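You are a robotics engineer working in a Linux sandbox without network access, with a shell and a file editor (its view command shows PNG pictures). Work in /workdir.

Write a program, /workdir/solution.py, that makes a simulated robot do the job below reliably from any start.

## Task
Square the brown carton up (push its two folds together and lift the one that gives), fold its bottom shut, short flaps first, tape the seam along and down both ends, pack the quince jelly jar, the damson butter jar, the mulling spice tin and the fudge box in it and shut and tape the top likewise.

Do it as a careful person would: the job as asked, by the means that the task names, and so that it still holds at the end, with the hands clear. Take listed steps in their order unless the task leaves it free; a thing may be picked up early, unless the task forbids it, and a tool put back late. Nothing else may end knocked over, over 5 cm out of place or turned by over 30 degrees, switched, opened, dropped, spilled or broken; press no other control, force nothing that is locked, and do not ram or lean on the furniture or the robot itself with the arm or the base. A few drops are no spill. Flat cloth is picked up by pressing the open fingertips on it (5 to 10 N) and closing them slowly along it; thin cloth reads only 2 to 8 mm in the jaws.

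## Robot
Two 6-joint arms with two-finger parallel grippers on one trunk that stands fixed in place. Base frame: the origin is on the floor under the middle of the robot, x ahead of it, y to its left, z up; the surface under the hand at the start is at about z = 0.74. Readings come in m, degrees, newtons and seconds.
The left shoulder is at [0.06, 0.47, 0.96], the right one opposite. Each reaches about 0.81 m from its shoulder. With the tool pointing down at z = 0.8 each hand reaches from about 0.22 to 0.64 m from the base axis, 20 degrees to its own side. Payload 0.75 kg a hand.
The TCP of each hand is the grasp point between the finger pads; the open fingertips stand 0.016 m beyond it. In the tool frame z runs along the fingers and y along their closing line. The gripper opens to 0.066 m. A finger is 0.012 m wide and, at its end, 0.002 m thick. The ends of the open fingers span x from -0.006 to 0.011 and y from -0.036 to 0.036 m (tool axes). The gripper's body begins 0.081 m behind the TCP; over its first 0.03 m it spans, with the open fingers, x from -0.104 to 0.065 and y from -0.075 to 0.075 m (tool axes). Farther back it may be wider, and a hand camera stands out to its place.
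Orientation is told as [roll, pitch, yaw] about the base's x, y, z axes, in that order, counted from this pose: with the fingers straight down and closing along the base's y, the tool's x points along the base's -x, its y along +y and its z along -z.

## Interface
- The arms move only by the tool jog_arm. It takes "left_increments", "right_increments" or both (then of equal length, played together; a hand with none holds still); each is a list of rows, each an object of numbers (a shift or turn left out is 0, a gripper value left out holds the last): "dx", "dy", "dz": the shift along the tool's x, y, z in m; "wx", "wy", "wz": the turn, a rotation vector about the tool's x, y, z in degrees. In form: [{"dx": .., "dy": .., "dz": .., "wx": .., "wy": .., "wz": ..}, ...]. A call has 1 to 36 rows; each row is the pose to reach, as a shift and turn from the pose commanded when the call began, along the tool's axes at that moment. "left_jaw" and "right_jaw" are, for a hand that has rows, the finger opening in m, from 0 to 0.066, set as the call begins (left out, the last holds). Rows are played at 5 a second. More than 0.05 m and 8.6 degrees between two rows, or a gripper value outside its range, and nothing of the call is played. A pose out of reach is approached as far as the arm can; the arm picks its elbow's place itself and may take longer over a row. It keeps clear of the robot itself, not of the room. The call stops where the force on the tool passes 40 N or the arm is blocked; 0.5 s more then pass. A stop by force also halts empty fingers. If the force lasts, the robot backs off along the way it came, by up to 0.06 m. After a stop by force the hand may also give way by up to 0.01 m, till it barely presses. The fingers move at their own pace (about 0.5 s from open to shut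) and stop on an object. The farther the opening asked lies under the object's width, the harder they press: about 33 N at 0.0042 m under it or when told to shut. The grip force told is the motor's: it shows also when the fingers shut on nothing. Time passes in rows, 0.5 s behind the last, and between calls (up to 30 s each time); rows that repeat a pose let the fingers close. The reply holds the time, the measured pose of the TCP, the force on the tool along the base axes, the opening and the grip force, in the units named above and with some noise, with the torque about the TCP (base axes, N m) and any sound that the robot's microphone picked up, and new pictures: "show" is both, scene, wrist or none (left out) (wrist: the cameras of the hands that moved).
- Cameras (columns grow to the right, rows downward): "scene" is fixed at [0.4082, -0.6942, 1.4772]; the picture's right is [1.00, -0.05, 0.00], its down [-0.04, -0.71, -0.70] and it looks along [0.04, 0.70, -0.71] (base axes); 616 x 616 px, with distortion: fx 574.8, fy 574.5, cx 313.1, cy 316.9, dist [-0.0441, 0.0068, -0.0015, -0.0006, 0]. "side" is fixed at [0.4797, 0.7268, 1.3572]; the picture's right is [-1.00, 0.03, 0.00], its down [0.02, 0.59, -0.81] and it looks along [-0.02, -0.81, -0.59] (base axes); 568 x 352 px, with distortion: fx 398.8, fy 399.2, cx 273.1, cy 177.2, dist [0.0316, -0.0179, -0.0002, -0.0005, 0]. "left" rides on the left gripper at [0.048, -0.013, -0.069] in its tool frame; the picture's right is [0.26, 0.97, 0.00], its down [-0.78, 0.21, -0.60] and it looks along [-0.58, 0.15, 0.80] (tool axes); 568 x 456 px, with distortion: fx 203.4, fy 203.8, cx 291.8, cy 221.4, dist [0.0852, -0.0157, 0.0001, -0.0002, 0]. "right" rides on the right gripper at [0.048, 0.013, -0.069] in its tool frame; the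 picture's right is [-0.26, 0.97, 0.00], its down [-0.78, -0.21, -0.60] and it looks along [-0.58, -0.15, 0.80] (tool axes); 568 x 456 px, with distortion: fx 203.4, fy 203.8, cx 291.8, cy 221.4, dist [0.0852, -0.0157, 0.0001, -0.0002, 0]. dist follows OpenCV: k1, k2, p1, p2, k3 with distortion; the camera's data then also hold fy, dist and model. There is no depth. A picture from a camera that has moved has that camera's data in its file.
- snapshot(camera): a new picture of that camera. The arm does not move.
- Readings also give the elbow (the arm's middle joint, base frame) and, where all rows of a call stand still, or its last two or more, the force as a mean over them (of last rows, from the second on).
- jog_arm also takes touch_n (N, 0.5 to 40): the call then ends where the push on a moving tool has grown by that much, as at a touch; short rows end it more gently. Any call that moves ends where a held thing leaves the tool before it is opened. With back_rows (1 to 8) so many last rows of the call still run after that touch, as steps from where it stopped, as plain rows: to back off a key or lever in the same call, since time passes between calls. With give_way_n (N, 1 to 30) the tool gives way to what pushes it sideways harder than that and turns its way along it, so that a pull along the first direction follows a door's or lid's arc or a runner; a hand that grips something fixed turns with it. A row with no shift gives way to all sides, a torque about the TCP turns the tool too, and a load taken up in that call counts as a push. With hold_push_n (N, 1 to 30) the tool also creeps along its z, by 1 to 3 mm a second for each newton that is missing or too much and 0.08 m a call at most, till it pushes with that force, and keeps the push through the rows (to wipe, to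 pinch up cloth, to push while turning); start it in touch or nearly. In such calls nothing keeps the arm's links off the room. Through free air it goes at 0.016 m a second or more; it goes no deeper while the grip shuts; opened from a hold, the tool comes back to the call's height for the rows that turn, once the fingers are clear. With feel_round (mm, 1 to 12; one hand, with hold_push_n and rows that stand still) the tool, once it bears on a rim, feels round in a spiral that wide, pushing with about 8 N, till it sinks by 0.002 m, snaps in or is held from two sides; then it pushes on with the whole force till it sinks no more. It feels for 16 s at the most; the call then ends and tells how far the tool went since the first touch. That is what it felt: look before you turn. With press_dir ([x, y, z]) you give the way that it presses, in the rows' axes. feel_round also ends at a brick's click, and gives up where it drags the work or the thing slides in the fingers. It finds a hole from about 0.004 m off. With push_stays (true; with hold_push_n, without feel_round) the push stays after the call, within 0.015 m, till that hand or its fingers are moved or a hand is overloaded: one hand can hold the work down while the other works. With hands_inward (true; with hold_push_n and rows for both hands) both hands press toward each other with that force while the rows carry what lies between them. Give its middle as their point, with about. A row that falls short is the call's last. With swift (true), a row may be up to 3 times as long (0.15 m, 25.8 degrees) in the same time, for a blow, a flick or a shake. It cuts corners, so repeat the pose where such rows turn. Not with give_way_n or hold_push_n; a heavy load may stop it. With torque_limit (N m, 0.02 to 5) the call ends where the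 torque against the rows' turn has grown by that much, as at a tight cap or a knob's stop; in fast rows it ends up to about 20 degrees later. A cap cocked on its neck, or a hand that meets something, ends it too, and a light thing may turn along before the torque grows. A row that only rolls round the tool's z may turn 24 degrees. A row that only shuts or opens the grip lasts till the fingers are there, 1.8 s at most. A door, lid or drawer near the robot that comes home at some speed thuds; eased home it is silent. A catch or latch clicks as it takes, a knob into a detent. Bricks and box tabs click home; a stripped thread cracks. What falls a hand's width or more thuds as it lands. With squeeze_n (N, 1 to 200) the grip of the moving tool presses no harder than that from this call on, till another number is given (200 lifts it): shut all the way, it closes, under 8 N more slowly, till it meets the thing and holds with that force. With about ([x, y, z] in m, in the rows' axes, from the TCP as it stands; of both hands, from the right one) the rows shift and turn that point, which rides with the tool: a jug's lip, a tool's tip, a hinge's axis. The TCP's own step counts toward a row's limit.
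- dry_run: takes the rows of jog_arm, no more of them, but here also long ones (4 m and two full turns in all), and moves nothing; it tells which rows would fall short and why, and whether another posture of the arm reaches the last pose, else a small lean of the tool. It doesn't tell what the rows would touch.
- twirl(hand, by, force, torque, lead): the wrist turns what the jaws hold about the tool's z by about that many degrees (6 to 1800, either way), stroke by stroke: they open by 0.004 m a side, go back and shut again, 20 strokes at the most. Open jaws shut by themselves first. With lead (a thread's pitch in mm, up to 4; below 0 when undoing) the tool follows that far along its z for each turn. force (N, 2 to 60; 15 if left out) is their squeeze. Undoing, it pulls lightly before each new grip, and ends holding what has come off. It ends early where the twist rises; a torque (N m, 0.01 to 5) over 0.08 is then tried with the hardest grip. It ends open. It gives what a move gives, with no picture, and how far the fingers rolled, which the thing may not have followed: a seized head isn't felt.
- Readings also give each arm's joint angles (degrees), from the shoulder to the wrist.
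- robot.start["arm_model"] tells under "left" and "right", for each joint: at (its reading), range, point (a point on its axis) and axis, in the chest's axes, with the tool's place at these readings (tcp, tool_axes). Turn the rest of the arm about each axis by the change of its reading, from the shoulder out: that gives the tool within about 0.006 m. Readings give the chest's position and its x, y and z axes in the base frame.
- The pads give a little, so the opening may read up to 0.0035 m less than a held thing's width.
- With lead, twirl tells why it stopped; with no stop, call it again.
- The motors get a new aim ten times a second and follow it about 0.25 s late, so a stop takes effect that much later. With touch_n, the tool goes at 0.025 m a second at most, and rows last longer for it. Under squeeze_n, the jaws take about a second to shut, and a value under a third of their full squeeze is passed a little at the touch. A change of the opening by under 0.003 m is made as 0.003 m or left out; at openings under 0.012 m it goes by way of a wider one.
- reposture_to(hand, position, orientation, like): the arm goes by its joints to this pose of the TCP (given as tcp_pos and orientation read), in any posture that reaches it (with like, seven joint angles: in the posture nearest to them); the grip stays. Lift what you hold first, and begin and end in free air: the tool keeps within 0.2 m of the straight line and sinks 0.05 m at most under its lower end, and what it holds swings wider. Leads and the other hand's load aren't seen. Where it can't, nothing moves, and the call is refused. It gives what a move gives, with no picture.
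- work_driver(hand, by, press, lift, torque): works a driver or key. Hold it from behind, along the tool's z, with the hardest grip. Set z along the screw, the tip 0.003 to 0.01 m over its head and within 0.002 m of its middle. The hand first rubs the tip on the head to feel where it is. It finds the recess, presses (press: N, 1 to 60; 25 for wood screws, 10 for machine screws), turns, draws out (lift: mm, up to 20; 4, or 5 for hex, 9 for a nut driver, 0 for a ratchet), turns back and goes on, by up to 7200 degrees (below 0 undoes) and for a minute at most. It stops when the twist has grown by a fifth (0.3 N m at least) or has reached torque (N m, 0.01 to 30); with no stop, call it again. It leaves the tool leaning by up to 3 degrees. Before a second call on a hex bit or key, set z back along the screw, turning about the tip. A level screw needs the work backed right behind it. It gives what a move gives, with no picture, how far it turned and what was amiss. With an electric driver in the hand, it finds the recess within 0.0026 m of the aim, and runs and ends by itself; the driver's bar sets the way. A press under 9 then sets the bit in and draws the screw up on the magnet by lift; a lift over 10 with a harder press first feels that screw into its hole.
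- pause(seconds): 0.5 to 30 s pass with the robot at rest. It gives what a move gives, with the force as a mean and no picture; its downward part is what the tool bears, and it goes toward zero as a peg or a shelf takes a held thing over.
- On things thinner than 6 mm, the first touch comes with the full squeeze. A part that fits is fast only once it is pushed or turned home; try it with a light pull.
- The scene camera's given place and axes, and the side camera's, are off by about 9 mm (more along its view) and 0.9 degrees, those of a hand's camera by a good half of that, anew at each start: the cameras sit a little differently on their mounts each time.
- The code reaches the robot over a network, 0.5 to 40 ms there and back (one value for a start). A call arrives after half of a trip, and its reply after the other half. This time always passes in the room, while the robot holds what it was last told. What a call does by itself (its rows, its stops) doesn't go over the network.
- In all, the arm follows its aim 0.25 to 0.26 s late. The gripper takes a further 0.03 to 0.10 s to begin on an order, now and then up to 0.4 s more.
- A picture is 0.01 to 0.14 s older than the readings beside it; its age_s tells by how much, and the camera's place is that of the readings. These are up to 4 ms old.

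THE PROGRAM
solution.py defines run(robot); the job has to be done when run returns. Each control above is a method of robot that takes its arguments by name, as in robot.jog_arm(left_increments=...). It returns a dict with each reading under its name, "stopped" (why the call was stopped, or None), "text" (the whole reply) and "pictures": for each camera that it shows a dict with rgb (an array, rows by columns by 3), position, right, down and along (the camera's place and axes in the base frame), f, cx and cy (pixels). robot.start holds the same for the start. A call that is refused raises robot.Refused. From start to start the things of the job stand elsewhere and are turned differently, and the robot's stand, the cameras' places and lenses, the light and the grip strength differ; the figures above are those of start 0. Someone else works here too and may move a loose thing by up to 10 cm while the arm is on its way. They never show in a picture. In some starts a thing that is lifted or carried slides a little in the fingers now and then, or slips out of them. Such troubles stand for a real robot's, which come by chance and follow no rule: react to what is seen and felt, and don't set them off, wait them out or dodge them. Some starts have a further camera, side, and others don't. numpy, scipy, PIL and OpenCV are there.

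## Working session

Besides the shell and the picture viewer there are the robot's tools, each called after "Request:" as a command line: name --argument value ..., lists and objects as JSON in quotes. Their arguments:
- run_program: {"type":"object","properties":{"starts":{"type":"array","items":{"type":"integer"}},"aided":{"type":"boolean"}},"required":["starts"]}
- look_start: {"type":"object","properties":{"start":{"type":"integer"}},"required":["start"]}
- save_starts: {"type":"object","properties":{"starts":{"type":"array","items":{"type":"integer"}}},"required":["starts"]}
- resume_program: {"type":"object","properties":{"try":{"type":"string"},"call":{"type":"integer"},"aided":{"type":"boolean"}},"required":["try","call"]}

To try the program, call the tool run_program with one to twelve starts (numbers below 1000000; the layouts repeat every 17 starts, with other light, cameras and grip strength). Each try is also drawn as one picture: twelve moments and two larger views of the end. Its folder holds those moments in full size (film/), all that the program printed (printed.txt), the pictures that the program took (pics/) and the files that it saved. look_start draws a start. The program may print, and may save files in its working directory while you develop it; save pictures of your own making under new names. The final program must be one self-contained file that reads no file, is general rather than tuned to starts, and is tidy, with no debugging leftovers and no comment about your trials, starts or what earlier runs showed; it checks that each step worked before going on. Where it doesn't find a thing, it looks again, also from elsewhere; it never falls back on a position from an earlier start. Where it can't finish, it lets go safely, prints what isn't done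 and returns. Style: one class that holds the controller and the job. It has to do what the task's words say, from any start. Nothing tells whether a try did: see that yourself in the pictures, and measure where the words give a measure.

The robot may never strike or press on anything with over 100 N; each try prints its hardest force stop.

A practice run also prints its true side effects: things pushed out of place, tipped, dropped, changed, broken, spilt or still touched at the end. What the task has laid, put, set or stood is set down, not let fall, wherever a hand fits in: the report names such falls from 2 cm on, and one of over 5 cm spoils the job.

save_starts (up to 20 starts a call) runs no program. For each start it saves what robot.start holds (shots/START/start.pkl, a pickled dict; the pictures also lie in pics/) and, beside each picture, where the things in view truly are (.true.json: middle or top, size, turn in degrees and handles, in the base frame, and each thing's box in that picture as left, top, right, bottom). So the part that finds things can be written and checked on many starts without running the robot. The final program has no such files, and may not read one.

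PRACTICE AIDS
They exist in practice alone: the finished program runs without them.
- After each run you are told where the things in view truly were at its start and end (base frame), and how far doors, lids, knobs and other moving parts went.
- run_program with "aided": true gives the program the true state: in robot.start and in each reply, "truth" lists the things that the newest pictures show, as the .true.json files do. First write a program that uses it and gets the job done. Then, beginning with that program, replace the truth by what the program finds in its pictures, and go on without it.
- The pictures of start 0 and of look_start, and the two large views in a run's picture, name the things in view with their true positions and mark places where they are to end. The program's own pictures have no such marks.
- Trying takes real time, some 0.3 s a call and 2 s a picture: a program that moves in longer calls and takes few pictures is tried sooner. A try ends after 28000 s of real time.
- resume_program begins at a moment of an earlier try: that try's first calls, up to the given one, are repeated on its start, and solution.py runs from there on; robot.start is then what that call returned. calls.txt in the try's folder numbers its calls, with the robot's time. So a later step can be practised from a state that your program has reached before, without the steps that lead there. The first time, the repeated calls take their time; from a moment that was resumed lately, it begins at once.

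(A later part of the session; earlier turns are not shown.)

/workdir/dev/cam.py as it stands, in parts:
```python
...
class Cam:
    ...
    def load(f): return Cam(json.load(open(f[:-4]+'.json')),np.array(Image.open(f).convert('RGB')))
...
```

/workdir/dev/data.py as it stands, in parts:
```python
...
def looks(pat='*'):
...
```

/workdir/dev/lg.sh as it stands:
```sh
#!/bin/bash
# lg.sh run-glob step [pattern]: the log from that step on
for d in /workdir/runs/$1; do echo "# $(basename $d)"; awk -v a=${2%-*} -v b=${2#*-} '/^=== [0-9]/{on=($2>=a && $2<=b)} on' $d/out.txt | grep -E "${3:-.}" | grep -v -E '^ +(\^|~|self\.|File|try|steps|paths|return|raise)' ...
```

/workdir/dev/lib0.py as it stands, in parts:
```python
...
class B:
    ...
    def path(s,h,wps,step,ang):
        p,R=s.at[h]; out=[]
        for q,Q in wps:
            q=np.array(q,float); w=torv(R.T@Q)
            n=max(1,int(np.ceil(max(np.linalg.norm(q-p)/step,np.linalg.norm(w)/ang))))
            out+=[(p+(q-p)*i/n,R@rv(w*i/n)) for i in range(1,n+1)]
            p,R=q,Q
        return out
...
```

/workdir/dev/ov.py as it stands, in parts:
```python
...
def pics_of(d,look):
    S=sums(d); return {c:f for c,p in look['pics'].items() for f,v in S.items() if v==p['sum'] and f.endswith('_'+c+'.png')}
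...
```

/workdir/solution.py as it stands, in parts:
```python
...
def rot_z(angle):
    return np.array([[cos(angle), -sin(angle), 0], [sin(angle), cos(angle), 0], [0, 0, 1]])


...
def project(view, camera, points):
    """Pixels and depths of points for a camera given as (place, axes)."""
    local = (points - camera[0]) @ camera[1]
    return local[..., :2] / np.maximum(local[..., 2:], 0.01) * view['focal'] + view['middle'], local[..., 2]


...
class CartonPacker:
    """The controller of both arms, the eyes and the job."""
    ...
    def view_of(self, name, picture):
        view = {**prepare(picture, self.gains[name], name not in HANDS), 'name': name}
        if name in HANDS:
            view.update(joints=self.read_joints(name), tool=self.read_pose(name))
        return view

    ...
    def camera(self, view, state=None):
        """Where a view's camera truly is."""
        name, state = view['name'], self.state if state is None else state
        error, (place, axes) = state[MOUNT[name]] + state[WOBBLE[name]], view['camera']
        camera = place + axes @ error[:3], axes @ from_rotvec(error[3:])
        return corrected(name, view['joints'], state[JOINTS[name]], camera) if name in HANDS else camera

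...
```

```bash
cd /workdir/dev; W=200 ./lg.sh "074_start402" 5 | head -75
```

```text
# 074_start402
=== 5 tape the seam call=148 W=285
[149] stroke:1444(365,-116,866) A-22 t90 sk1 F90 L90 N90 R89 |r e=[2 1 -5] F=[-14 -9 -14] w=22 roller[142 -7 43]/[0 8 -3] l13 k1
 seat#18 [1. -0. 1. 1. 0. -1.] roller[142 -7 43]/[2 7 -4] l13 k1
[151] tape_far_wall:1467(365,-116,866) A-22 t90 sk1 F90 L90 N90 R89 |r e=[-1 0 0] F=[2 2 3] w=22 roller[139 -3 -52]/[3 6 -3] l13 k1
[152] tape_far_wall:1468(364,-116,866) A-22 t90 sk1 F90 L90 N90 R89 |r e=[5 -5 -2] F=[-11 -8 -10] w=22 roller[132 -7 -53]/[-2 5 -3] l11 k-1
[153] tape_far_wall:1470(364,-115,866) A-22 t90 sk1 F90 L90 N90 R89 |r e=[7 -7 -1] F=[-9 -7 -9] w=22 roller[130 -8 -54]/[-14 6 -2] l9 k1
[154] tape_far_wall:1470(364,-115,866) A-22 t90 sk1 F90 L90 N90 R89 |r e=[8 -9 3] F=[22 6 -1] w=23 roller[131 -9 -51]/[-17 7 -2] l10 k3
[155] tape_far_wall:1470(364,-115,866) A-22 t90 sk1 F90 L90 N90 R89 |r e=[10 -11 4] F=[24 7 -1] w=23 roller[131 -9 -50]/[-18 7 -2] l11 k2
[156] tape_far_wall:1474(364,-115,866) A-22 t90 sk1 F90 L90 N90 R89 |r e=[9 -11 1] F=[6 -3 -14] w=23 roller[130 -11 -43]/[-17 6 -2] l12 k1
[157] tape_far_wall:1474(364,-115,866) A-22 t90 sk1 F90 L90 N90 R89 |r e=[9 -11 2] F=[12 0 -7] w=23 roller[132 -14 -30]/[-19 8 -3] l15 k3
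[158] tape_far_wall:1474(364,-115,866) A-22 t90 sk1 F90 L90 N90 R89 |r e=[9 -9 4] F=[17 1 -5] w=23 roller[129 -9 -18]/[-17 6 -3] l16 k2
[159] tape_far_wall:1474(364,-115,866) A-22 t90 sk1 F90 L90 N90 R89 |r e=[10 -9 4] F=[18 4 -2] w=23 roller[131 -8 -6]/[-18 6 -4] l18 k2
[160] tape_far_wall:1474(364,-115,866) A-22 t90 sk1 F90 L90 N90 R89 |r e=[6 -7 9] F=[6 -2 -7] w=23 HEARD rip roller[124 -8 9]/[-17 8 -4] l20 k2
 RETRY the tape did not take on the far wall
[161] lift_gun:1455(364,-115,866) A-22 t90 sk1 F90 L90 N90 R89 |r e=[-2 0 3] F=[-14 -9 -15] w=22 roller[108 -8 24]/[-2 8 -2] l14 k1
[162] lift_gun:1456(364,-115,866) A-22 t90 sk1 F90 L90 N90 R89 |r e=[2 -2 2] F=[5 5 3] w=22 HEARD snap roller[-12 -179 83]/[-5 10 -2] l15 k2
 see#19 ag[43 72 3 -27] 3.4s [360 -116] A-22 sk1 fl[91 91 91 91] ERR[-4 -1 0 0][1 1 1 2]
[167] stroke:1444(364,-115,866) A-22 t90 sk1 F90 L90 N90 R89 |r e=[0 -1 -5] F=[-14 -9 -14] w=22 roller[143 -7 41]/[-1 6 -1] l13 k0
 seat#20 [3. -0. 1. 2. -0. -2.] roller[143 -7 41]/[3 6 -3] l13 k0
[169] tape_far_wall:1467(364,-115,866) A-22 t90 sk1 F90 L90 N90 R89 |r e=[2 0 0] F=[3 2 3] w=22 roller[142 -3 -52]/[3 7 -3] l13 k0
[170] tape_far_wall:1468(363,-114,866) A-22 t90 sk1 F90 L90 N90 R89 |r e=[6 -5 -3] F=[-11 -8 -10] w=22 roller[131 -9 -54]/[1 8 -4] l10 k2
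[171] tape_far_wall:1470(363,-114,866) A-22 t90 sk1 F90 L90 N90 R89 |r e=[8 -7 -2] F=[-11 -9 -10] w=22 roller[131 -12 -55]/[-13 10 -2] l9 k4
[172] tape_far_wall:1470(363,-114,866) A-22 t90 sk1 F90 L90 N90 R89 |r e=[10 -10 3] F=[24 6 -1] w=23 roller[130 -9 -52]/[-13 6 -2] l9 k0
[173] tape_far_wall:1470(363,-114,866) A-22 t90 sk1 F90 L90 N90 R89 |r e=[11 -11 4] F=[25 5 0] w=23 roller[130 -10 -50]/[-15 7 -2] l11 k1
[174] tape_far_wall:1474(363,-114,866) A-22 t90 sk1 F90 L90 N90 R89 |r e=[10 -11 2] F=[6 -4 -15] w=23 roller[131 -13 -42]/[-16 9 -2] l12 k3
[175] tape_far_wall:1474(363,-114,866) A-22 t90 sk1 F90 L90 N90 R89 |r e=[10 -11 0] F=[9 -2 -11] w=23 roller[130 -13 -33]/[-14 8 -2] l13 k3
[176] tape_far_wall:1474(363,-114,866) A-22 t90 sk1 F90 L90 N90 R89 |r e=[11 -10 3] F=[16 2 -4] w=23 roller[131 -12 -19]/[-16 9 -3] l16 k3
[177] tape_far_wall:1474(363,-114,866) A-22 t90 sk1 F90 L90 N90 R89 |r e=[11 -10 4] F=[15 2 -6] w=23 roller[130 -11 -7]/[-15 9 -4] l18 k3
[178] tape_far_wall:1474(363,-114,866) A-22 t90 sk1 F90 L90 N90 R89 |r e=[7 -8 10] F=[7 -2 -6] w=23 HEARD rip roller[123 -8 10]/[-14 8 -4] l19 k2
 RETRY the tape did not take on the far wall
[179] lift_gun:1455(363,-114,866) A-22 t90 sk1 F90 L90 N90 R89 |r e=[0 0 -4] F=[-14 -9 -14] w=22 roller[108 -10 18]/[1 10 -1] l13 k1
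[180] lift_gun:1456(363,-114,866) A-22 t90 sk1 F90 L90 N90 R89 |r e=[0 0 1] F=[6 6 4] w=22 HEARD snap roller[-18 -179 83]/[-1 10 -2] l14 k1
 see#21 ag[45 71 5 -27] 3.2s [358 -116] A-22 sk1 fl[91 91 91 91] ERR[-5 -2 0 0][1 1 1 2]
[185] stroke:1444(363,-114,866) A-22 t90 sk1 F90 L90 N90 R89 |r e=[0 -2 -5] F=[-14 -9 -13] w=22 roller[141 -12 41]/[1 9 -1] l12 k0
 seat#22 [5. 0. 1. 1. 1. -2.] roller[141 -12 41]/[1 6 -3] l12 k0
[187] tape_far_wall:1467(363,-114,866) A-22 t90 sk1 F90 L90 N90 R89 |r e=[0 0 -2] F=[2 1 3] w=22 roller[139 -3 -55]/[4 6 -2] l13 k1
[188] tape_far_wall:1468(363,-114,866) A-22 t90 sk1 F90 L90 N90 R89 |r e=[5 -6 -3] F=[-10 -8 -10] w=22 roller[132 -7 -55]/[-1 5 -3] l11 k1
[189] tape_far_wall:1470(363,-114,866) A-22 t90 sk1 F90 L90 N90 R89 |r e=[6 -8 -2] F=[-11 -8 -8] w=22 roller[130 -8 -56]/[-12 6 -1] l9 k1
[190] tape_far_wall:1470(363,-114,866) A-22 t90 sk1 F90 L90 N90 R89 |r e=[9 -9 3] F=[23 6 0] w=22 roller[130 -10 -52]/[-13 8 -1] l9 k4
[191] tape_far_wall:1470(363,-114,866) A-22 t90 sk1 F90 L90 N90 R89 |r e=[11 -11 4] F=[24 6 -1] w=22 roller[131 -10 -50]/[-16 7 -2] l11 k3
[192] tape_far_wall:1474(363,-114,866) A-22 t90 sk1 F90 L90 N90 R89 |r e=[9 -11 1] F=[6 -3 -13] w=22 roller[131 -10 -43]/[-16 5 -2] l12 k3
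[193] tape_far_wall:1474(363,-114,866) A-22 t90 sk1 F90 L90 N90 R89 |r e=[10 -10 4] F=[16 0 -6] w=22 roller[132 -9 -29]/[-17 6 -2] l15 k2
[194] tape_far_wall:1474(363,-114,866) A-22 t90 sk1 F90 L90 N90 R89 |r e=[10 -11 4] F=[16 1 -5] w=22 roller[131 -9 -18]/[-16 6 -3] l16 k2
[195] tape_far_wall:1474(363,-114,866) A-22 t90 sk1 F90 L90 N90 R89 |r e=[11 -10 3] F=[12 -1 -9] w=22 HEARD rip roller[131 -8 -9]/[-16 5 -3] l18 k2
[196] tape_far_wall:1474(363,-114,866) A-22 t90 sk1 F90 L90 N90 R89 |r e=[6 -8 10] F=[10 0 -4] w=22 HEARD rip roller[123 -4 9]/[-15 5 -3] l19 k3
[197] tape_seam:1482(363,-114,866) A-22 t90 sk1 F90 L90 N90 R90 |r e=[0 -3 18] F=[12 7 10] w=22 HEARD rip,rip roller[55 -2 15]/[2 8 -2] l10 k1
 seat#23 [6. 0. 1. 1. 1. -2.] roller[55 -2 15]/[1 6 -3] l10 k1
[199] hold_beside_seam:1501(363,-114,866) A-22 t90 sk1 F90 L90 N90 R90 |l e=[0 1 -3] F=[0 2 -7] w=66 roller[56 -2 15]/[-1 7 -3] l11 k2
[200] hold_beside_seam:1502(363,-114,866) A-22 t90 sk1 F90 L90 N90 R90 |l e=[0 0 2] F=[2 -2 5] w=66 roller[54 -2 15]/[1 6 -2] l10 k1
[201] hold_beside_seam:1504(363,-114,866) A-22 t90 sk1 F90 L90 N90 R90 |l e=[5 -9 36] F=[8 -9 21] w=40 roller[54 -2 15]/[0 6 -3] l10 k1
[202] tape_seam:1488(363,-114,866) A-22 t90 sk1 F90 L90 N90 R90 |r e=[2 -4 19] F=[7 9 8] w=22 HEARD rip,rip,rip roller[-94 -4 14]/[1 12 -3] l12 k1
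[203] tape_seam:1491(363,-113,866) A-22 t90 sk1 F90 L90 N90 R90 |r e=[5 -4 18] F=[-1 -11 4] w=22 roller[-98 -3 14]/[0 15 -4] l16 k2
[204] tape_seam:1491(363,-113,866) A-22 t90 sk1 F90 L90 N90 R90 |r e=[1 1 4] F=[0 0 0] w=22 roller[-123 -8 0]/[4 15 -4] l12 k0
[205] tape_near_wall:1512(363,-113,866) A-22 t90 sk1 F90 L90 N90 R90 |r e=[1 -1 -2] F=[6 -14 -6] w=22 roller[-143 -9 0]/[4 13 0] l58 k-2
 seat#24 [8. 0. 0. 0. 2. -3.] roller[-143 -9 0]/[6 11 -1] l58 k-2
[207] press_near_wall:1533(363,-113,866) A-22 t90 sk1 F90 L90 N90 R90 |r e=[2 1 0] F=[1 -1 0] w=22 roller[-141 -4 -3]/[7 10 0] l62 k-2
[208] press_near_wall:1535(363,-113,866) A-22 t90 sk1 F90 L90 N90 R90 |r e=[-1 1 3] F=[-8 17 -5] w=22 roller[-124 -4 -3]/[8 10 2] l61 k-3
[209] press_near_wall:1535(363,-113,866) A-22 t90 sk1 F90 L90 N90 R90 |r e=[-2 2 2] F=[-9 16 -6] w=22 roller[-122 -5 -7]/[9 11 4] l60 k-3
[210] press_near_wall:1535(363,-113,866) A-22 t90 sk1 F90 L90 N90 R90 |r e=[-5 1 2] F=[-9 16 -5] w=22 roller[-122 -3 -12]/[11 10 8] l58 k-3
[211] press_near_wall:1535(363,-113,866) A-22 t90 sk1 F90 L90 N90 R90 |r e=[-5 2 3] F=[-10 16 -6] w=22 roller[-122 -3 -15]/[15 11 11] l57 k-3
[212] press_near_wall:1535(363,-113,866) A-22 t90 sk1 F90 L90 N90 R90 |r e=[-6 1 3] F=[-10 17 -4] w=22 HEARD rip roller[-121 -5 -20]/[18 13 16] l55 k-3
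[213] tape_near_wall:1519(363,-113,866) A-22 t90 sk1 F90 L90 N90 R90 |r e=[-6 1 3] F=[-10 16 -6] w=22 roller[-122 -4 -22]/[20 12 17] l54 k-4
[214] tape_near_wall:1519(363,-113,866) A-22 t90 sk1 F90 L90 N90 R90 |r e=[-6 2 0] F=[-5 3 2] w=22 roller[-122 -5 -32]/[21 14 18] l54 k-4
[215] tape_near_wall:1519(363,-113,866) A-22 t90 sk1 F90 L90 N90 R90 |r e=[-5 2 1] F=[-5 4 1] w=22 HEARD rip roller[-123 -6 -41]/[22 14 19] l54 k-4
[216] tape_near_wall:1519(363,-113,866) A-22 t90 sk1 F90 L90 N90 R90 |r e=[-5 2 1] F=[-7 5 2] w=22 roller[-122 -5 -47]/[21 14 18] l54 k-4
[217] tape_near_wall:1519(363,-113,866) A-22 t90 sk1 F90 L90 N90 R90 |r e=[-5 2 0] F=[-6 5 2] w=22 roller[-121 -3 -56]/[21 12 17] l55 k-3
[218] tape_near_wall:1519(363,-113,866) A-22 t90 sk1 F90 L90 N90 R90 |r e=[-6 2 0] F=[-5 4 2] w=22 roller[-123 -3 -65]/[23 12 19] l54 k-4
[219] tape_near_wall:1519(363,-113,866) A-22 t90 sk1 F90 L90 N90 R90 |r e=[-5 2 1] F=[-6 4 2] w=22 roller[-121 -4 -72]/[22 12 19] l54 k-3
[220] tape_near_wall:1525(363,-113,866) A-22 t90 sk1 F90 L90 N90 R90 |r e=[2 -1 0] F=[7 -14 -3] w=22 roller[-155 -9 -68]/[21 14 18] l56 k-4
 seat#25 [13. 2. 0. -1. 1. 3.] roller[-155 -9 -68]/[15 22 3] l56 k-4
[222] press_near_wall:1533(363,-113,866) A-22 t90 sk1 F90 L90 N90 R90 |r e=[1 0 -1] F=[7 -14 -3] w=22 roller[-148 -14 -43]/[14 21 3] l60 k-4
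[223] press_near_wall:1535(363,-113,866) A-22 t90 sk1 F90 L90 N90 R90 |r e=[0 0 2] F=[-8 16 -7] w=22 roller[-129 -15 -40]/[14 21 3] l60 k-4
[224] press_near_wall:1535(363,-113,866) A-22 t90 sk1 F90 L90 N90 R90 |r e=[0 0 3] F=[-8 16 -7] w=22 roller[-122 -16 -38]/[13 21 2] l61 k-4
[225] press_near_wall:1535(363,-113,866) A-22 t90 sk1 F90 L90 N90 R90 |r e=[-2 1 3] F=[-8 16 -7] w=22 roller[-123 -15 -42]/[15 22 4] l59 k-4
```

```bash
cd /workdir/dev; cat wall.py; cat /workdir/runs/074_start402/printed.txt | head -60; ls /workdir/runs/074_start402 /workdir/runs/074_start402/film
```

```text
"wall.py runs key cam : rectified end walls (a=+-0.1135), b -90..90, h +20..-110"
import sys,pickle,glob,numpy as np,cv2
from ov import pics_of
from PIL import Image
sys.path.insert(0,'/workdir'); import solution as S
tiles=[]
for run in sys.argv[1].split(','):
 for d in sorted(glob.glob('/workdir/runs/'+run)):
  L=pickle.load(open(d+'/looks.pkl','rb'))
  for key in sys.argv[2].split(','):
    st,k=key.split(':'); c=[l for l in L if l['step']==int(st) and (k.lstrip('-').isdigit() or l['at'][0]==k)]
    if not c: continue
    for l in ([c[int(k)]] if k.lstrip('-').isdigit() else c):
      P=pics_of(d,l); j=S.CartonPacker.__new__(S.CartonPacker); j.__dict__.update(pickle.loads(l['me'])); j.reading=l['L']
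      if 'after' in l: j.state=l['after']; j.centre,j.turn=j.state[:2],j.state[2]
      for c in sys.argv[3].split(','):
        if c not in P: continue
        v=j.view_of(c,{**l['pics'][c],'rgb':np.array(Image.open(P[c]).convert('RGB'))}); cam=j.camera(v)
        loc=(cam[0]-j.at(0,0,0))@S.rot_z(j.turn); s=np.sign(loc[0])
        if abs(loc[0])<.17: continue
        b,h=np.meshgrid(np.arange(-90,90,.6),np.arange(20,-110,-.6)); pts=j.at(0,0,0)+np.stack([0*b+s*113.5,s*b,h],-1)/1000@S.rot_z(j.turn).T
        u=np.float32(S.project(v,cam,pts)[0]); o=cv2.remap(np.array(Image.open(P[c]).convert('RGB')),u[...,0],u[...,1],cv2.INTER_CUBIC); o=np.uint8(255*(o/255.)**.6)
        for hh in (0,25,50,75): cv2.line(o,(0,int((20+hh)/.6)),(14,int((20+hh)/.6)),(0,0,255),2)
        cv2.putText(o,f"{d.split('/')[-1]} {key} {c} {'far' if s>0 else 'near'}",(3,14),0,.42,(0,0,255),1); tiles.append(o)
n=min(5,len(tiles))
while len(tiles)%n: tiles.append(np.zeros_like(tiles[0]))
Image.fromarray(np.vstack([np.hstack(tiles[i:i+n]) for i in range(0,len(tiles),n)])).save('/tmp/m.png')
Trying again, as the tape did not take on the far wall
Trying again, as the tape did not take on the far wall
Trying again, as the spice tin is not in the jaws
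Trying again, as the tape did not take on the near wall
/workdir/runs/074_start402:
calls.txt
film
film.png
log.pkl
looks.pkl
out.txt
pics
printed.txt
solution.py
states.pkl

/workdir/runs/074_start402/film:
00_0s.png
01_68s.png
02_156s.png
03_311s.png
04_365s.png
05_411s.png
06_456s.png
07_482s.png
08_504s.png
09_545s.png
10_662s.png
11_699s.png
```

```bash
cd /workdir/dev; python3 wall.py 074_start402,074_start401,074_start403,074_start405,074_start409 5:check_shut,6:0 scene; python3 -c "
from PIL import Image; print(Image.open('/tmp/m.png').size)"
```

```text
(1200, 217)
```

View /tmp/m.png

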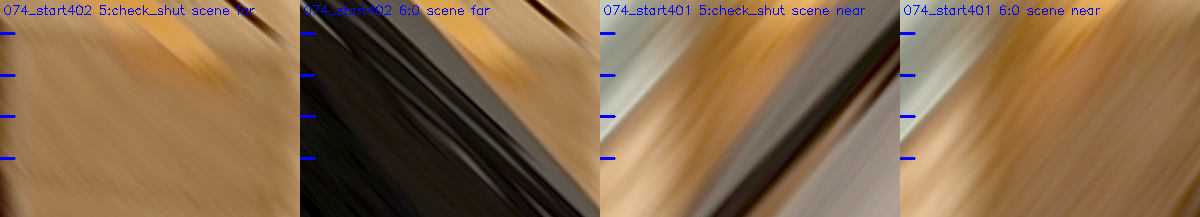

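```bash
cd /workdir/dev; cat ov.py | head -30; python3 - <<'E'
import pickle,sys,numpy as np,cv2
sys.path.insert(0,'/workdir')
from ov import pics_of
from PIL import Image
d='/workdir/runs/074_start402'
L=pickle.load(open(d+'/looks.pkl','rb'))
for i,l in enumerate(L):
    if l['step'] in (5,6,7): print(i,l['step'],l['at'],l['n'],list(pics_of(d,l).items()))
E
```

```text
"overlay the read arm on a scene/side picture"
import sys,pickle,glob,numpy as np,cv2
from cam import *
import geo
from scipy.spatial.transform import Rotation as R
from PIL import Image
import os
def sums(d):
    if not os.path.exists(d+'/sums.pkl'):
        pickle.dump({f:int(np.array(Image.open(f).convert('RGB')).sum()) for f in sorted(glob.glob(d+'/pics/*.png'))},open(d+'/sums.pkl','wb'))
    return pickle.load(open(d+'/sums.pkl','rb'))
def pics_of(d,look):
    S=sums(d); return {c:f for c,p in look['pics'].items() for f,v in S.items() if v==p['sum'] and f.endswith('_'+c+'.png')}
if __name__=='__main__':
    ims=[]
    for spec in sys.argv[1:]:
        run,name,idx,cam=spec.split(':'); d='/workdir/runs/'+run
        l=[l for l in pickle.load(open(d+'/looks.pkl','rb')) if l['at'][0]==name][int(idx)]
        c=Cam.load(pics_of(d,l)[cam]); im=cv2.resize(np.uint8(255*(c.rgb/255.)**.55),None,fx=3,fy=3,interpolation=cv2.INTER_CUBIC); r=l['L']
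        for h in ('left','right'):
            A=R.from_euler('xyz',r[h+'_orientation'],degrees=True).as_matrix()@np.diag([-1,1,-1.])
            P=r[h+'_tcp_pos']+geo.hand(r[h+'_grip_width'])@A.T
            for u in c.px(np.r_[P,[r[h+'_elbow']],[r[h+'_tcp_pos']-.2*A[:,2]]]):
                if np.isfinite(u).all(): cv2.circle(im,tuple(int(x) for x in u*3+1),2,(0,255,0),-1)
        u=(c.px(np.array(r['right_tcp_pos'])+[0,0,.05])*3).astype(int); im=np.pad(im,((400,400),(400,400),(0,0)))
        ims.append(im[u[1]+50:u[1]+750,u[0]+50:u[0]+750])
    Image.fromarray(np.hstack(ims)).save('/tmp/m.png')
18 5 ('stroke', 1445) 150 [('right', '/workdir/runs/074_start402/pics/171_right.png')]
19 5 ('break_off_stroke', 1463) 166 [('scene', '/workdir/runs/074_start402/pics/185_scene.png'), ('side', '/workdir/runs/074_start402/pics/186_side.png'), ('left', '/workdir/runs/074_start402/pics/187_left.png'), ('right', '/workdir/runs/074_start402/pics/188_right.png')]
20 5 ('stroke', 1445) 168 [('right', '/workdir/runs/074_start402/pics/190_right.png')]
21 5 ('break_off_stroke', 1463) 184 [('scene', '/workdir/runs/074_start402/pics/205_scene.png'), ('side', '/workdir/runs/074_start402/pics/206_side.png'), ('left', '/workdir/runs/074_start402/pics/207_left.png'), ('right', '/workdir/runs/074_start402/pics/208_right.png')]
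22 5 ('stroke', 1445) 186 [('right', '/workdir/runs/074_start402/pics/210_right.png')]
23 5 ('tape_seam', 1485) 198 [('right', '/workdir/runs/074_start402/pics/223_right.png')]
24 5 ('tape_near_wall', 1515) 206 [('right', '/workdir/runs/074_start402/pics/232_right.png')]
25 5 ('tape_near_wall', 1515) 221 [('right', '/workdir/runs/074_start402/pics/248_right.png')]
26 5 ('tape_near_wall', 1515) 232 [('right', '/workdir/runs/074_start402/pics/260_right.png')]
27 5 ('check_shut', 1352) 250 [('scene', '/workdir/runs/074_start402/pics/276_scene.png'), ('side', '/workdir/runs/074_start402/pics/277_side.png'), ('left', '/workdir/runs/074_start402/pics/278_left.png'), ('right', '/workdir/runs/074_start402/pics/279_right.png')]
28 6 ('put_gun_back', 1431) 256 [('right', '/workdir/runs/074_start402/pics/285_right.png'), ('scene', '/workdir/runs/074_start402/pics/286_scene.png')]
29 7 ('turn_over', 1580) 261 [('scene', '/workdir/runs/074_start402/pics/288_scene.png'), ('side', '/workdir/runs/074_start402/pics/289_side.png'), ('left', '/workdir/runs/074_start402/pics/290_left.png'), ('right', '/workdir/runs/074_start402/pics/291_right.png')]
30 7 ('slide_to_lane', 1589) 266 [('scene', '/workdir/runs/074_start402/pics/293_scene.png'), ('side', '/workdir/runs/074_start402/pics/294_side.png'), ('left', '/workdir/runs/074_start402/pics/295_left.png'), ('right', '/workdir/runs/074_start402/pics/296_right.png')]
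31 7 ('roll_over', 1605) 275 [('scene', '/workdir/runs/074_start402/pics/302_scene.png'), ('side', '/workdir/runs/074_start402/pics/303_side.png'), ('left', '/workdir/runs/074_start402/pics/304_left.png'), ('right', '/workdir/runs/074_start402/pics/305_right.png')]
32 7 ('roll_over', 1618) 288 [('scene', '/workdir/runs/074_start402/pics/316_scene.png'), ('side', '/workdir/runs/074_start402/pics/317_side.png'), ('left', '/workdir/runs/074_start402/pics/318_left.png'), ('right', '/workdir/runs/074_start402/pics/319_right.png')]
```

```bash
cd /workdir/runs/074_start402/pics; python3 - <<'E'
from PIL import Image
import numpy as np
def g(f,box,s):
    im=Image.open(f).convert('RGB').crop(box); im=im.resize((im.width*s,im.height*s),Image.BICUBIC); return np.uint8(255*(np.array(im)/255.)**.7)
a=[g(f,(240,150,440,350),3) for f in ('185_scene.png','205_scene.png','276_scene.png')]
b=[np.array(Image.open(f).convert('RGB').resize((600,482))) for f in ('171_right.png','190_right.png','210_right.png')]
Image.fromarray(np.vstack([np.hstack(a),np.hstack(b)])).save('/tmp/m.png')
E
```

```text
(no output)
```

View /tmp/m.png

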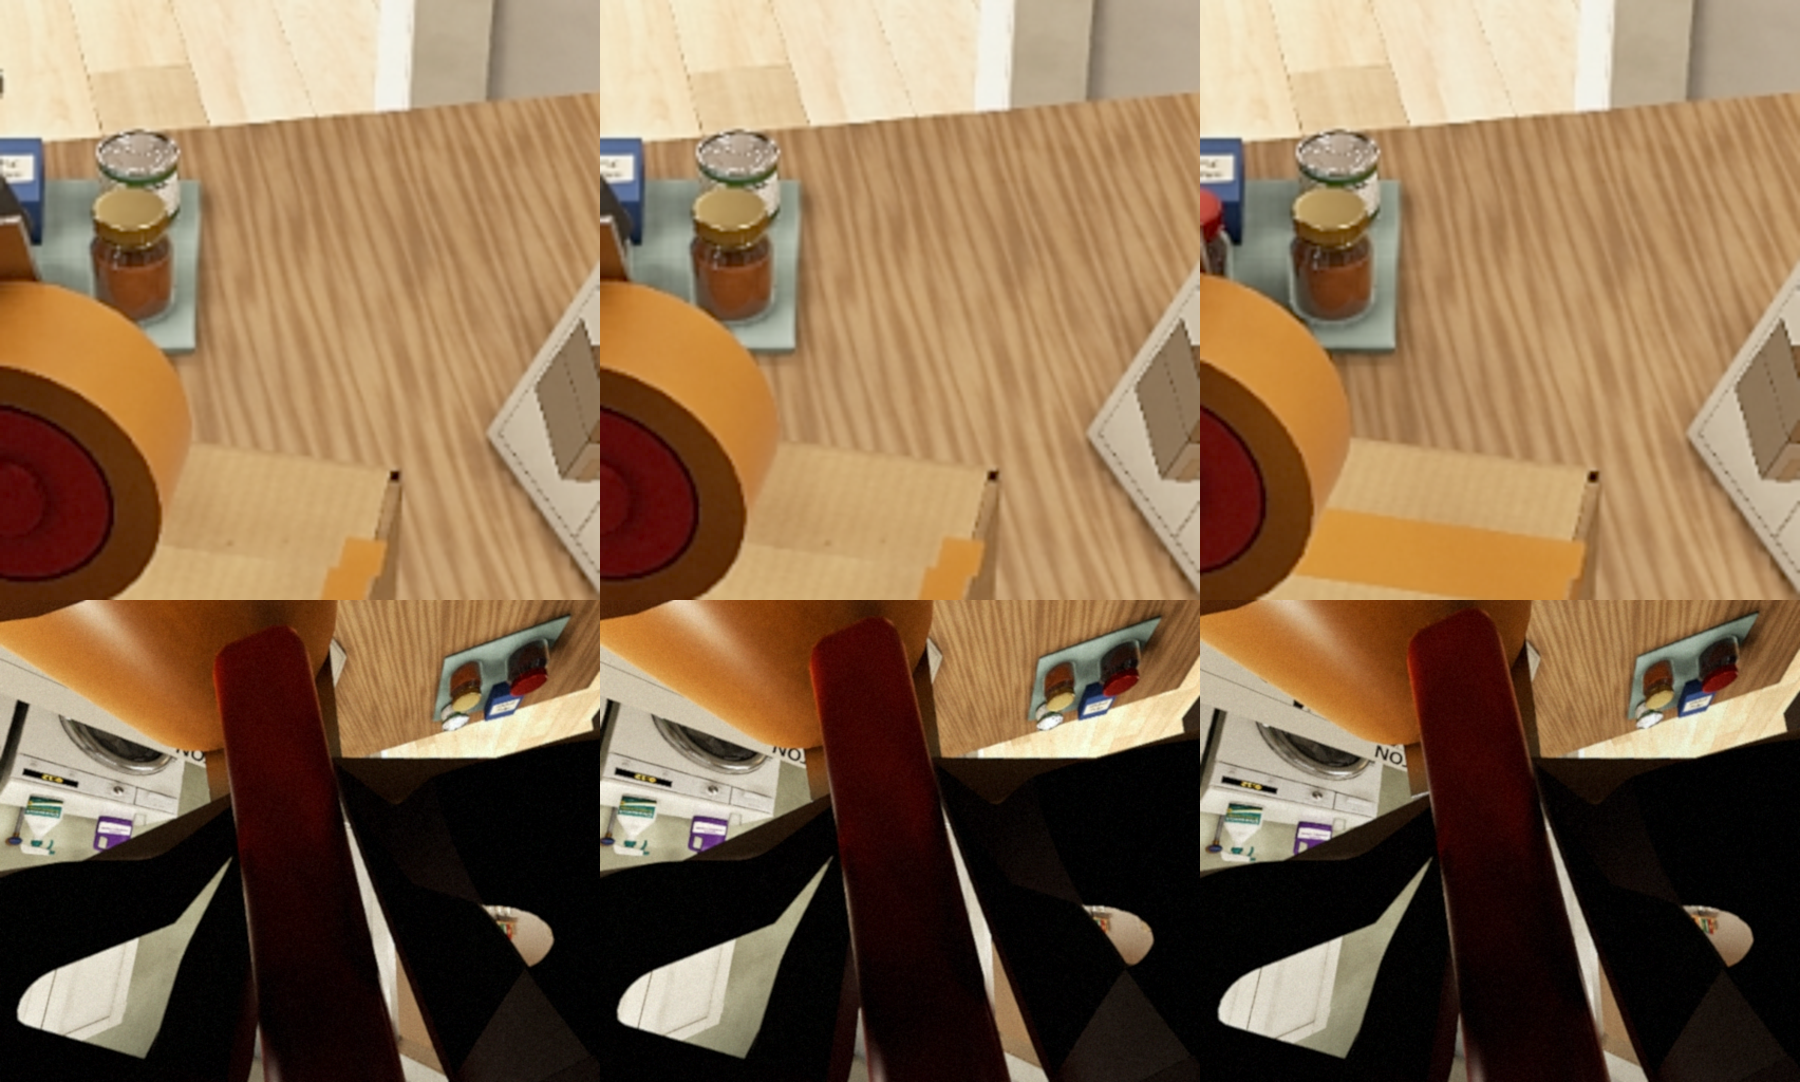

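```bash
cd /workdir/src; grep -n -A22 "^GUN_PARTS\|def gun_in_hand\|^SHAPES" a_eyes.py a_math.py | cut -c1-170 | head -70; ls /workdir/dev | tr '\n' ' '
```

```text
a_eyes.py:244:SHAPES = {'fudge box': [(BOARD + 0.036, oblong(-0.0255, 0.0255, 0.0385), 'blue'),
a_eyes.py-245-                        (BOARD + 0.036, oblong(-0.021, 0.021, 0.0155), 'white')],
a_eyes.py-246-          'spice tin': [(BOARD + 0.05, disc(0.0255), 'steel')],
a_eyes.py-247-          'quince jar': [(BOARD + 0.072, disc(0.0222), 'gold')],
a_eyes.py-248-          'damson jar': [(BOARD + 0.072, disc(0.0222), 'red')],
a_eyes.py-249-          'tape gun': [(TABLE + 0.056, disc(0.036, 0.0345, 0.009), 'red'),
a_eyes.py-250-                       (TABLE + 0.054, disc(0.053, 0.0345, 0.009), None),
a_eyes.py-251-                       (TABLE + 0.043, oblong(-0.142, -0.018, 0.011, -0.0165), 'red')]}
a_eyes.py-252-
a_eyes.py-253-YAWS = {'fudge box': np.arange(0, 180, 12.0), 'tape gun': np.arange(-66, 67, 6.0)}
a_eyes.py-254-
a_eyes.py-255-# The gun as the hand's own camera sees it: the hub's face, the head end of the handle and arcs of the roll's two rims
a_eyes.py:256:GUN_PARTS = [np.c_[disc(0.036, 0.0345, 0.009), np.full(36, 0.027)],
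a_eyes.py-257-             np.array([(u, -0.0165 + side * (0.011 - bevel), w)
a_eyes.py-258-                       for u, bevel in ((-0.085, 0), (-0.021, 0), (-0.018, 0.003))
a_eyes.py-259-                       for side in (-1, 1) for w in (0.014 - bevel, -0.02)]),
a_eyes.py-260-             np.array([[(0.0345 + 0.051 * cos(angle), 0.009 + 0.051 * sin(angle), w)
a_eyes.py-261-                        for angle in np.linspace(first, first + 65, 31)]
a_eyes.py-262-                       for w, first in ((0.026, 150), (-0.023, 130))])]
--
a_math.py:151:def gun_in_hand(seat):
a_math.py-152-    """The gun's middle and axes in the tool's, when it sits shifted and turned by `seat` from the aimed grip."""
a_math.py-153-    axes = from_rotvec(seat[3:]) @ (rot_y(-GUN_DROOP) @ TOOL_DOWN @ rot_z(180)).T
a_math.py-154-    return vec(0, 0, -TCP_TO_TIP) + axes @ (seat[:3] - GUN_GRIP), axes
a_math.py-155-
a_math.py-156-
a_math.py-157-def friction_lag(hand, joints, sense, with_gun):
a_math.py-158-    """How far each joint trails its command after turning in the given sense (-1 to 1)."""
a_math.py-159-    elbow, wrist, (point, tool), axes = arm_chain(hand, joints)
a_math.py-160-    levers = point + tool @ GUN_WEIGHT_CENTRE - np.array([SHOULDER[hand], SHOULDER[hand], elbow, wrist, wrist, wrist])
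a_math.py-161-    softness = vec(0, 0.15 - 0.1 * sense[1], 0.04, 0.65, 0.35, 1.0)
a_math.py-162-    sag = np.sum(axes * np.cross(levers, vec(0, 0, -9.81)), axis=1) * softness
a_math.py-163-    elbow, wrist = elbow - SHOULDER[hand], wrist - SHOULDER[hand]
a_math.py-164-    outward = vec(wrist[0], wrist[1], 0) / np.hypot(wrist[0], wrist[1])
a_math.py-165-    load = 9.81 * (0.775 * elbow + 1.275 * wrist + 0.063 * tool[:, 2]) @ outward
a_math.py-166-    rising = vec(-0.12, -0.55 + 0.12 * load, 0, -0.2, -0.22, -0.2)
a_math.py-167-    falling = vec(0.12, 0.4 + 0.25 * load, 0.8, 0.2, 0.22, 0.2)
a_math.py-168-    return (rising + falling) / 2 + (rising - falling) / 2 * sense + with_gun * sag
__pycache__ all.pkl an1.py an2.py an3.py an4.py an5.py an6.py an7.py an8.py apex.py batch.py cam.py cmp.py col.py crop.py data.py dfl.py e1.py e10.py e11.py e12.py e13.py e14.py e15.py e16.py e17.py e18.py e19.py e2.py e20.py e21.py e22.py e23.py e24.py e25.py e26.py e3.py e4.py e5.py e6.py e7.py e8.py e9.py ex2.py expo.py ey.py fake.py final_v63.py first.py first2.py fl.py fw.py geo.py gunfit.py gunfit2.py gv.py hands.pkl inside.py jump.py lg.sh lib0.py lk.py mk.sh mont.py mv.py nl.py nw.py nw2.py ov.py pk.py reg.py reg2.py rep.pkl replay.py replay_all.py s2.sh s3.sh seat.py seat2.py seatv.py sh.sh sq.py st.py st2.py states.pkl stress.py tb.py things.py tv.py wall.py xt.py xy.py zc.py zg.py 
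```

```bash
cd /workdir/runs/074_start402; python3 - <<'E'
import pickle
L=pickle.load(open('log.pkl','rb'))
for l in L:
    if l['n'] in (153,154,156):
        for t in l['L'].get('truth',[]):
            if 'gun' in t['name'] or t['name']=='brown carton' or 'tape' in t['name']: print(l['n'],t)
        print(l['L']['text'][:900])
E
```

```text
153 {'name': 'brown carton', 'centre': [0.334, -0.186, 0.866], 'size': [0.22, 0.101, 0.004], 'yaw': -22.0, 'tilt': 90, 'foot_top_z': [0.816, 0.917]}
153 {'name': 'red tape gun', 'centre': [0.506, -0.18, 1.009], 'size': [0.307, 0.125, 0.058], 'yaw': -36.0, 'tilt': 88, 'foot_top_z': [0.847, 1.171], 'handles': [[0.479, -0.166, 1.099]]}
time: 178.5
left_tcp_pos: [0.3308, -0.1203, 0.9388]
left_orientation: [0.5, -55.2, -28.3]
left_wrist_force: [0.1, -0.7, 22.4]
left_ft_torque: [0.33, -0.28, 0.04]
left_grip_width: 0.0659
left_grasp_force: 0.0
left_joint angles: [76.3, 41.6, 0.0, 66.2, -58.4, 46.2, 80.9]
left_elbow: [0.1179, 0.233, 1.1449]
right_tcp_pos: [0.4889, -0.1549, 1.0623]
right_orientation: [-6.7, -42.8, 72.6]
right_wrist_force: [-9.4, -6.9, -8.7]
right_ft_torque: [-0.28, -1.21, -0.19]
right_grip_width: 0.0225
right_grasp_force: 32.6
right_joint angles: [27.8, 11.2, 0.0, 85.5, 30.8, 50.1, -55.2]
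right_elbow: [0.163, -0.416, 1.2429]
right joints allow a turn about the tool's z of: [220.0, -120.0]
chest position: [-0.0, -0.0001, 0.9599]
chest axes: [[1.0, 0.0, 0.0001], [0.0, 1.0, 0.0], [-0.0001, 0.0, 1.0]]
154 {'name': 'brown carton', 'centre': [0.334, -0.186, 0.866], 'size': [0.22, 0.101, 0.004], 'yaw': -22.0, 'tilt': 90, 'foot_top_z': [0.816, 0.917]}
154 {'name': 'red tape gun', 'centre': [0.502, -0.179, 1.013], 'size': [0.307, 0.125, 0.058], 'yaw': -32.0, 'tilt': 88, 'foot_top_z': [0.85, 1.175], 'handles': [[0.472, -0.165, 1.102]]}
time: 179.6
left_tcp_pos: [0.3308, -0.1203, 0.9389]
left_orientation: [0.5, -55.2, -28.3]
left_wrist_force: [-0.2, -1.2, 22.2]
left_ft_torque: [0.32, -0.29, 0.04]
left_grip_width: 0.0659
left_grasp_force: 0.2
left_joint angles: [76.3, 41.6, 0.0, 66.2, -58.4, 46.2, 80.9]
left_elbow: [0.1179, 0.233, 1.1449]
right_tcp_pos: [0.4838, -0.1544, 1.0658]
right_orientation: [-7.4, -43.1, 73.2]
right_wrist_force: [22.2, 5.5, -0.6]
right_ft_torque: [-0.28, -0.53, 0.18]
right_grip_width: 0.0227
right_grasp_force: 33.3
right_joint angles: [28.3, 10.0, 0.0, 86.6, 30.6, 49.5, -55.1]
right_elbow: [0.1577, -0.4179, 1.245]
right joints allow a turn about the tool's z of: [220.0, -120.0]
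chest position: [-0.0, -0.0001, 0.9599]
chest axes: [[1.0, 0.0, 0.0001], [0.0, 1.0, 0.0], [-0.0001, 0.0, 1.0]]
156 {'name': 'brown carton', 'centre': [0.334, -0.186, 0.866], 'size': [0.22, 0.101, 0.004], 'yaw': -22.0, 'tilt': 90, 'foot_top_z': [0.816, 0.917]}
156 {'name': 'red tape gun', 'centre': [0.496, -0.179, 1.022], 'size': [0.307, 0.125, 0.058], 'yaw': -31.0, 'tilt': 88, 'foot_top_z': [0.858, 1.186], 'handles': [[0.464, -0.163, 1.11]]}
time: 181.8
left_tcp_pos: [0.3308, -0.1203, 0.9389]
left_orientation: [0.5, -55.2, -28.3]
left_wrist_force: [0.3, -0.5, 21.7]
left_ft_torque: [0.32, -0.28, 0.02]
left_grip_width: 0.0659
left_grasp_force: 0.0
left_joint angles: [76.3, 41.6, 0.0, 66.2, -58.4, 46.2, 80.9]
left_elbow: [0.1179, 0.233, 1.1449]
right_tcp_pos: [0.4761, -0.1524, 1.0749]
right_orientation: [-10.1, -42.6, 75.5]
right_wrist_force: [6.4, -3.0, -14.3]
right_ft_torque: [-0.14, -1.4, -0.13]
right_grip_width: 0.0227
right_grasp_force: 32.7
right_joint angles: [29.5, 8.3, 0.0, 87.1, 28.2, 49.1, -53.9]
right_elbow: [0.149, -0.4199, 1.2481]
right joints allow a turn about the tool's z of: [220.0, -120.0]
chest position: [0.0001, -0.0001, 0.9599]
chest axes: [[1.0, 0.0, 0.0], [0.0, 1.0, 0.0], [0.0, 0.0, 1.0]]
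```

```bash
cd /workdir/runs/074_start402; python3 - <<'E'
import pickle,sys,numpy as np,cv2
sys.path.insert(0,'/workdir'); sys.path.insert(0,'/workdir/dev')
import solution as S
from ov import pics_of
from PIL import Image
tiles=[]
for d in ('/workdir/runs/074_start402','/workdir/runs/074_start401'):
  L=pickle.load(open(d+'/looks.pkl','rb'))
  l=[l for l in L if l['step']==4 and l['tag']=='see_gun'][0]
  P=pics_of(d,l); j=S.CartonPacker.__new__(S.CartonPacker); j.__dict__.update(pickle.loads(l['me'])); j.reading=l['L']
  t=l['T']['red tape gun']
  for c,hh in (('right',0.056),):
    v=j.view_of(c,{**l['pics'][c],'rgb':np.array(Image.open(P[c]).convert('RGB'))}); cam=j.camera(v)
    u,w=np.meshgrid(np.arange(-20,180,.25),np.arange(80,-90,-.25))
    pts=np.r_[t['centre'][:2],0.74+hh]+np.stack([u,w,0*u],-1)/1000@S.rot_z(t['yaw']).T
    px=np.float32(S.project(v,cam,pts)[0]); o=cv2.remap(np.array(Image.open(P[c]).convert('RGB')),px[...,0],px[...,1],cv2.INTER_CUBIC); o=np.uint8(255*(o/255.)**.6)
    cv2.circle(o,(int((141.5+20)*4),int((80+50)*4)),56,(0,255,0),1)
    tiles.append(o)
Image.fromarray(np.hstack(tiles)).save('/tmp/m.png')
E
```

```text
(no output)
```

View /tmp/m.png

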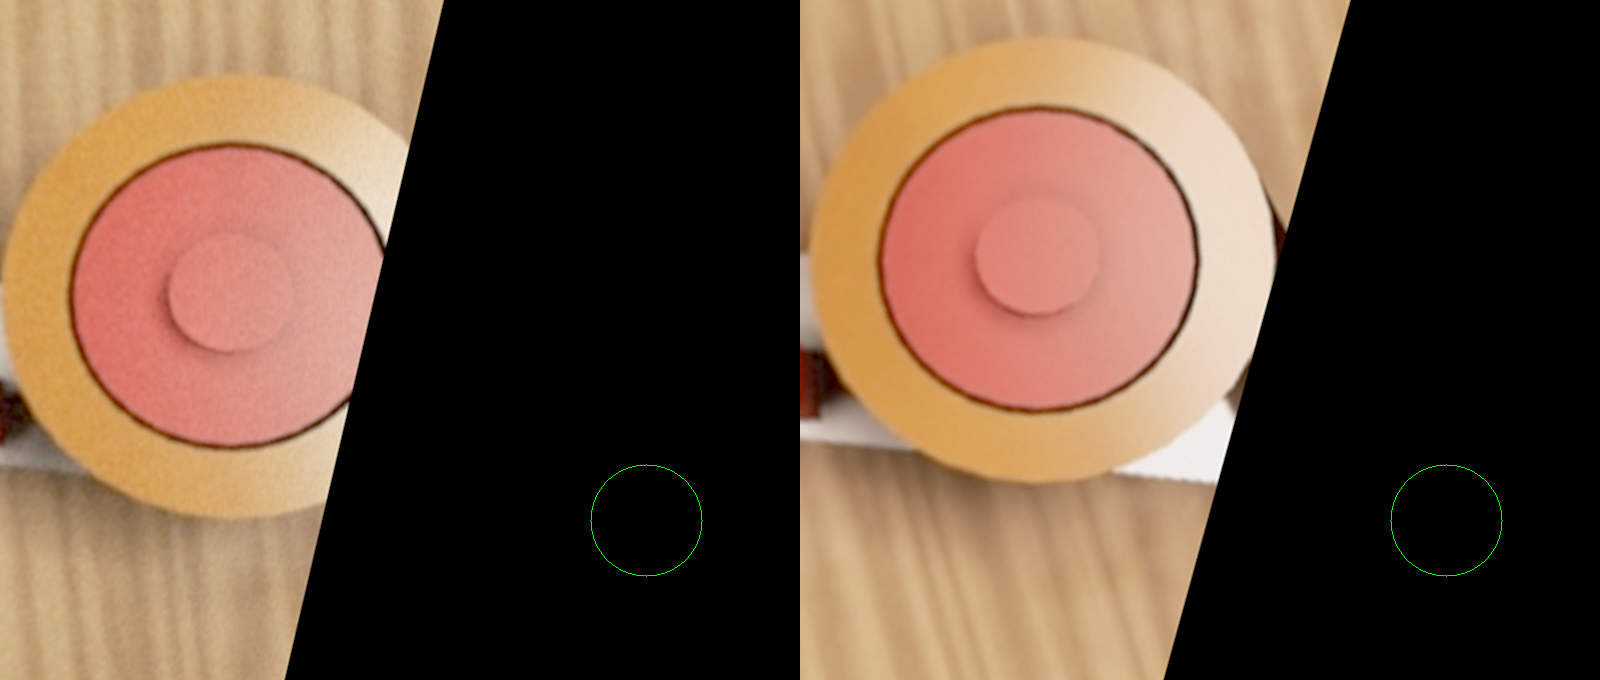

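```bash
cd /workdir/runs/074_start402; python3 - <<'E'
import pickle,sys,numpy as np,cv2
sys.path.insert(0,'/workdir'); sys.path.insert(0,'/workdir/dev')
import solution as S
from ov import pics_of
from PIL import Image
tiles=[]
for d in ('/workdir/runs/074_start402','/workdir/runs/074_start401','/workdir/runs/074_start403'):
  L=pickle.load(open(d+'/looks.pkl','rb'))
  l=[l for l in L if l['step']==0 and l['tag']=='see_gun'][0]
  P=pics_of(d,l); j=S.CartonPacker.__new__(S.CartonPacker); j.__dict__.update(pickle.loads(l['me'])); j.reading=l['L']
  t=l['T']['red tape gun']; col=[]
  for c,hh in (('right',0.003),('scene',0.003)):
    v=j.view_of(c,{**l['pics'][c],'rgb':np.array(Image.open(P[c]).convert('RGB'))}); cam=j.camera(v)
    u,w=np.meshgrid(np.arange(-20,200,.4),np.arange(90,-100,-.4))
    pts=np.r_[t['centre'][:2],0.74+hh]+np.stack([u,w,0*u],-1)/1000@S.rot_z(t['yaw']).T
    px=np.float32(S.project(v,cam,pts)[0]); o=cv2.remap(np.array(Image.open(P[c]).convert('RGB')),px[...,0],px[...,1],cv2.INTER_CUBIC); o=np.uint8(255*(o/255.)**.6)
    cv2.circle(o,(int((141.5+20)*2.5),int((90+50)*2.5)),35,(0,255,0),1)
    col.append(o)
  tiles.append(np.vstack(col))
Image.fromarray(np.hstack(tiles)).save('/tmp/m.png')
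E
```

```text
(no output)
```

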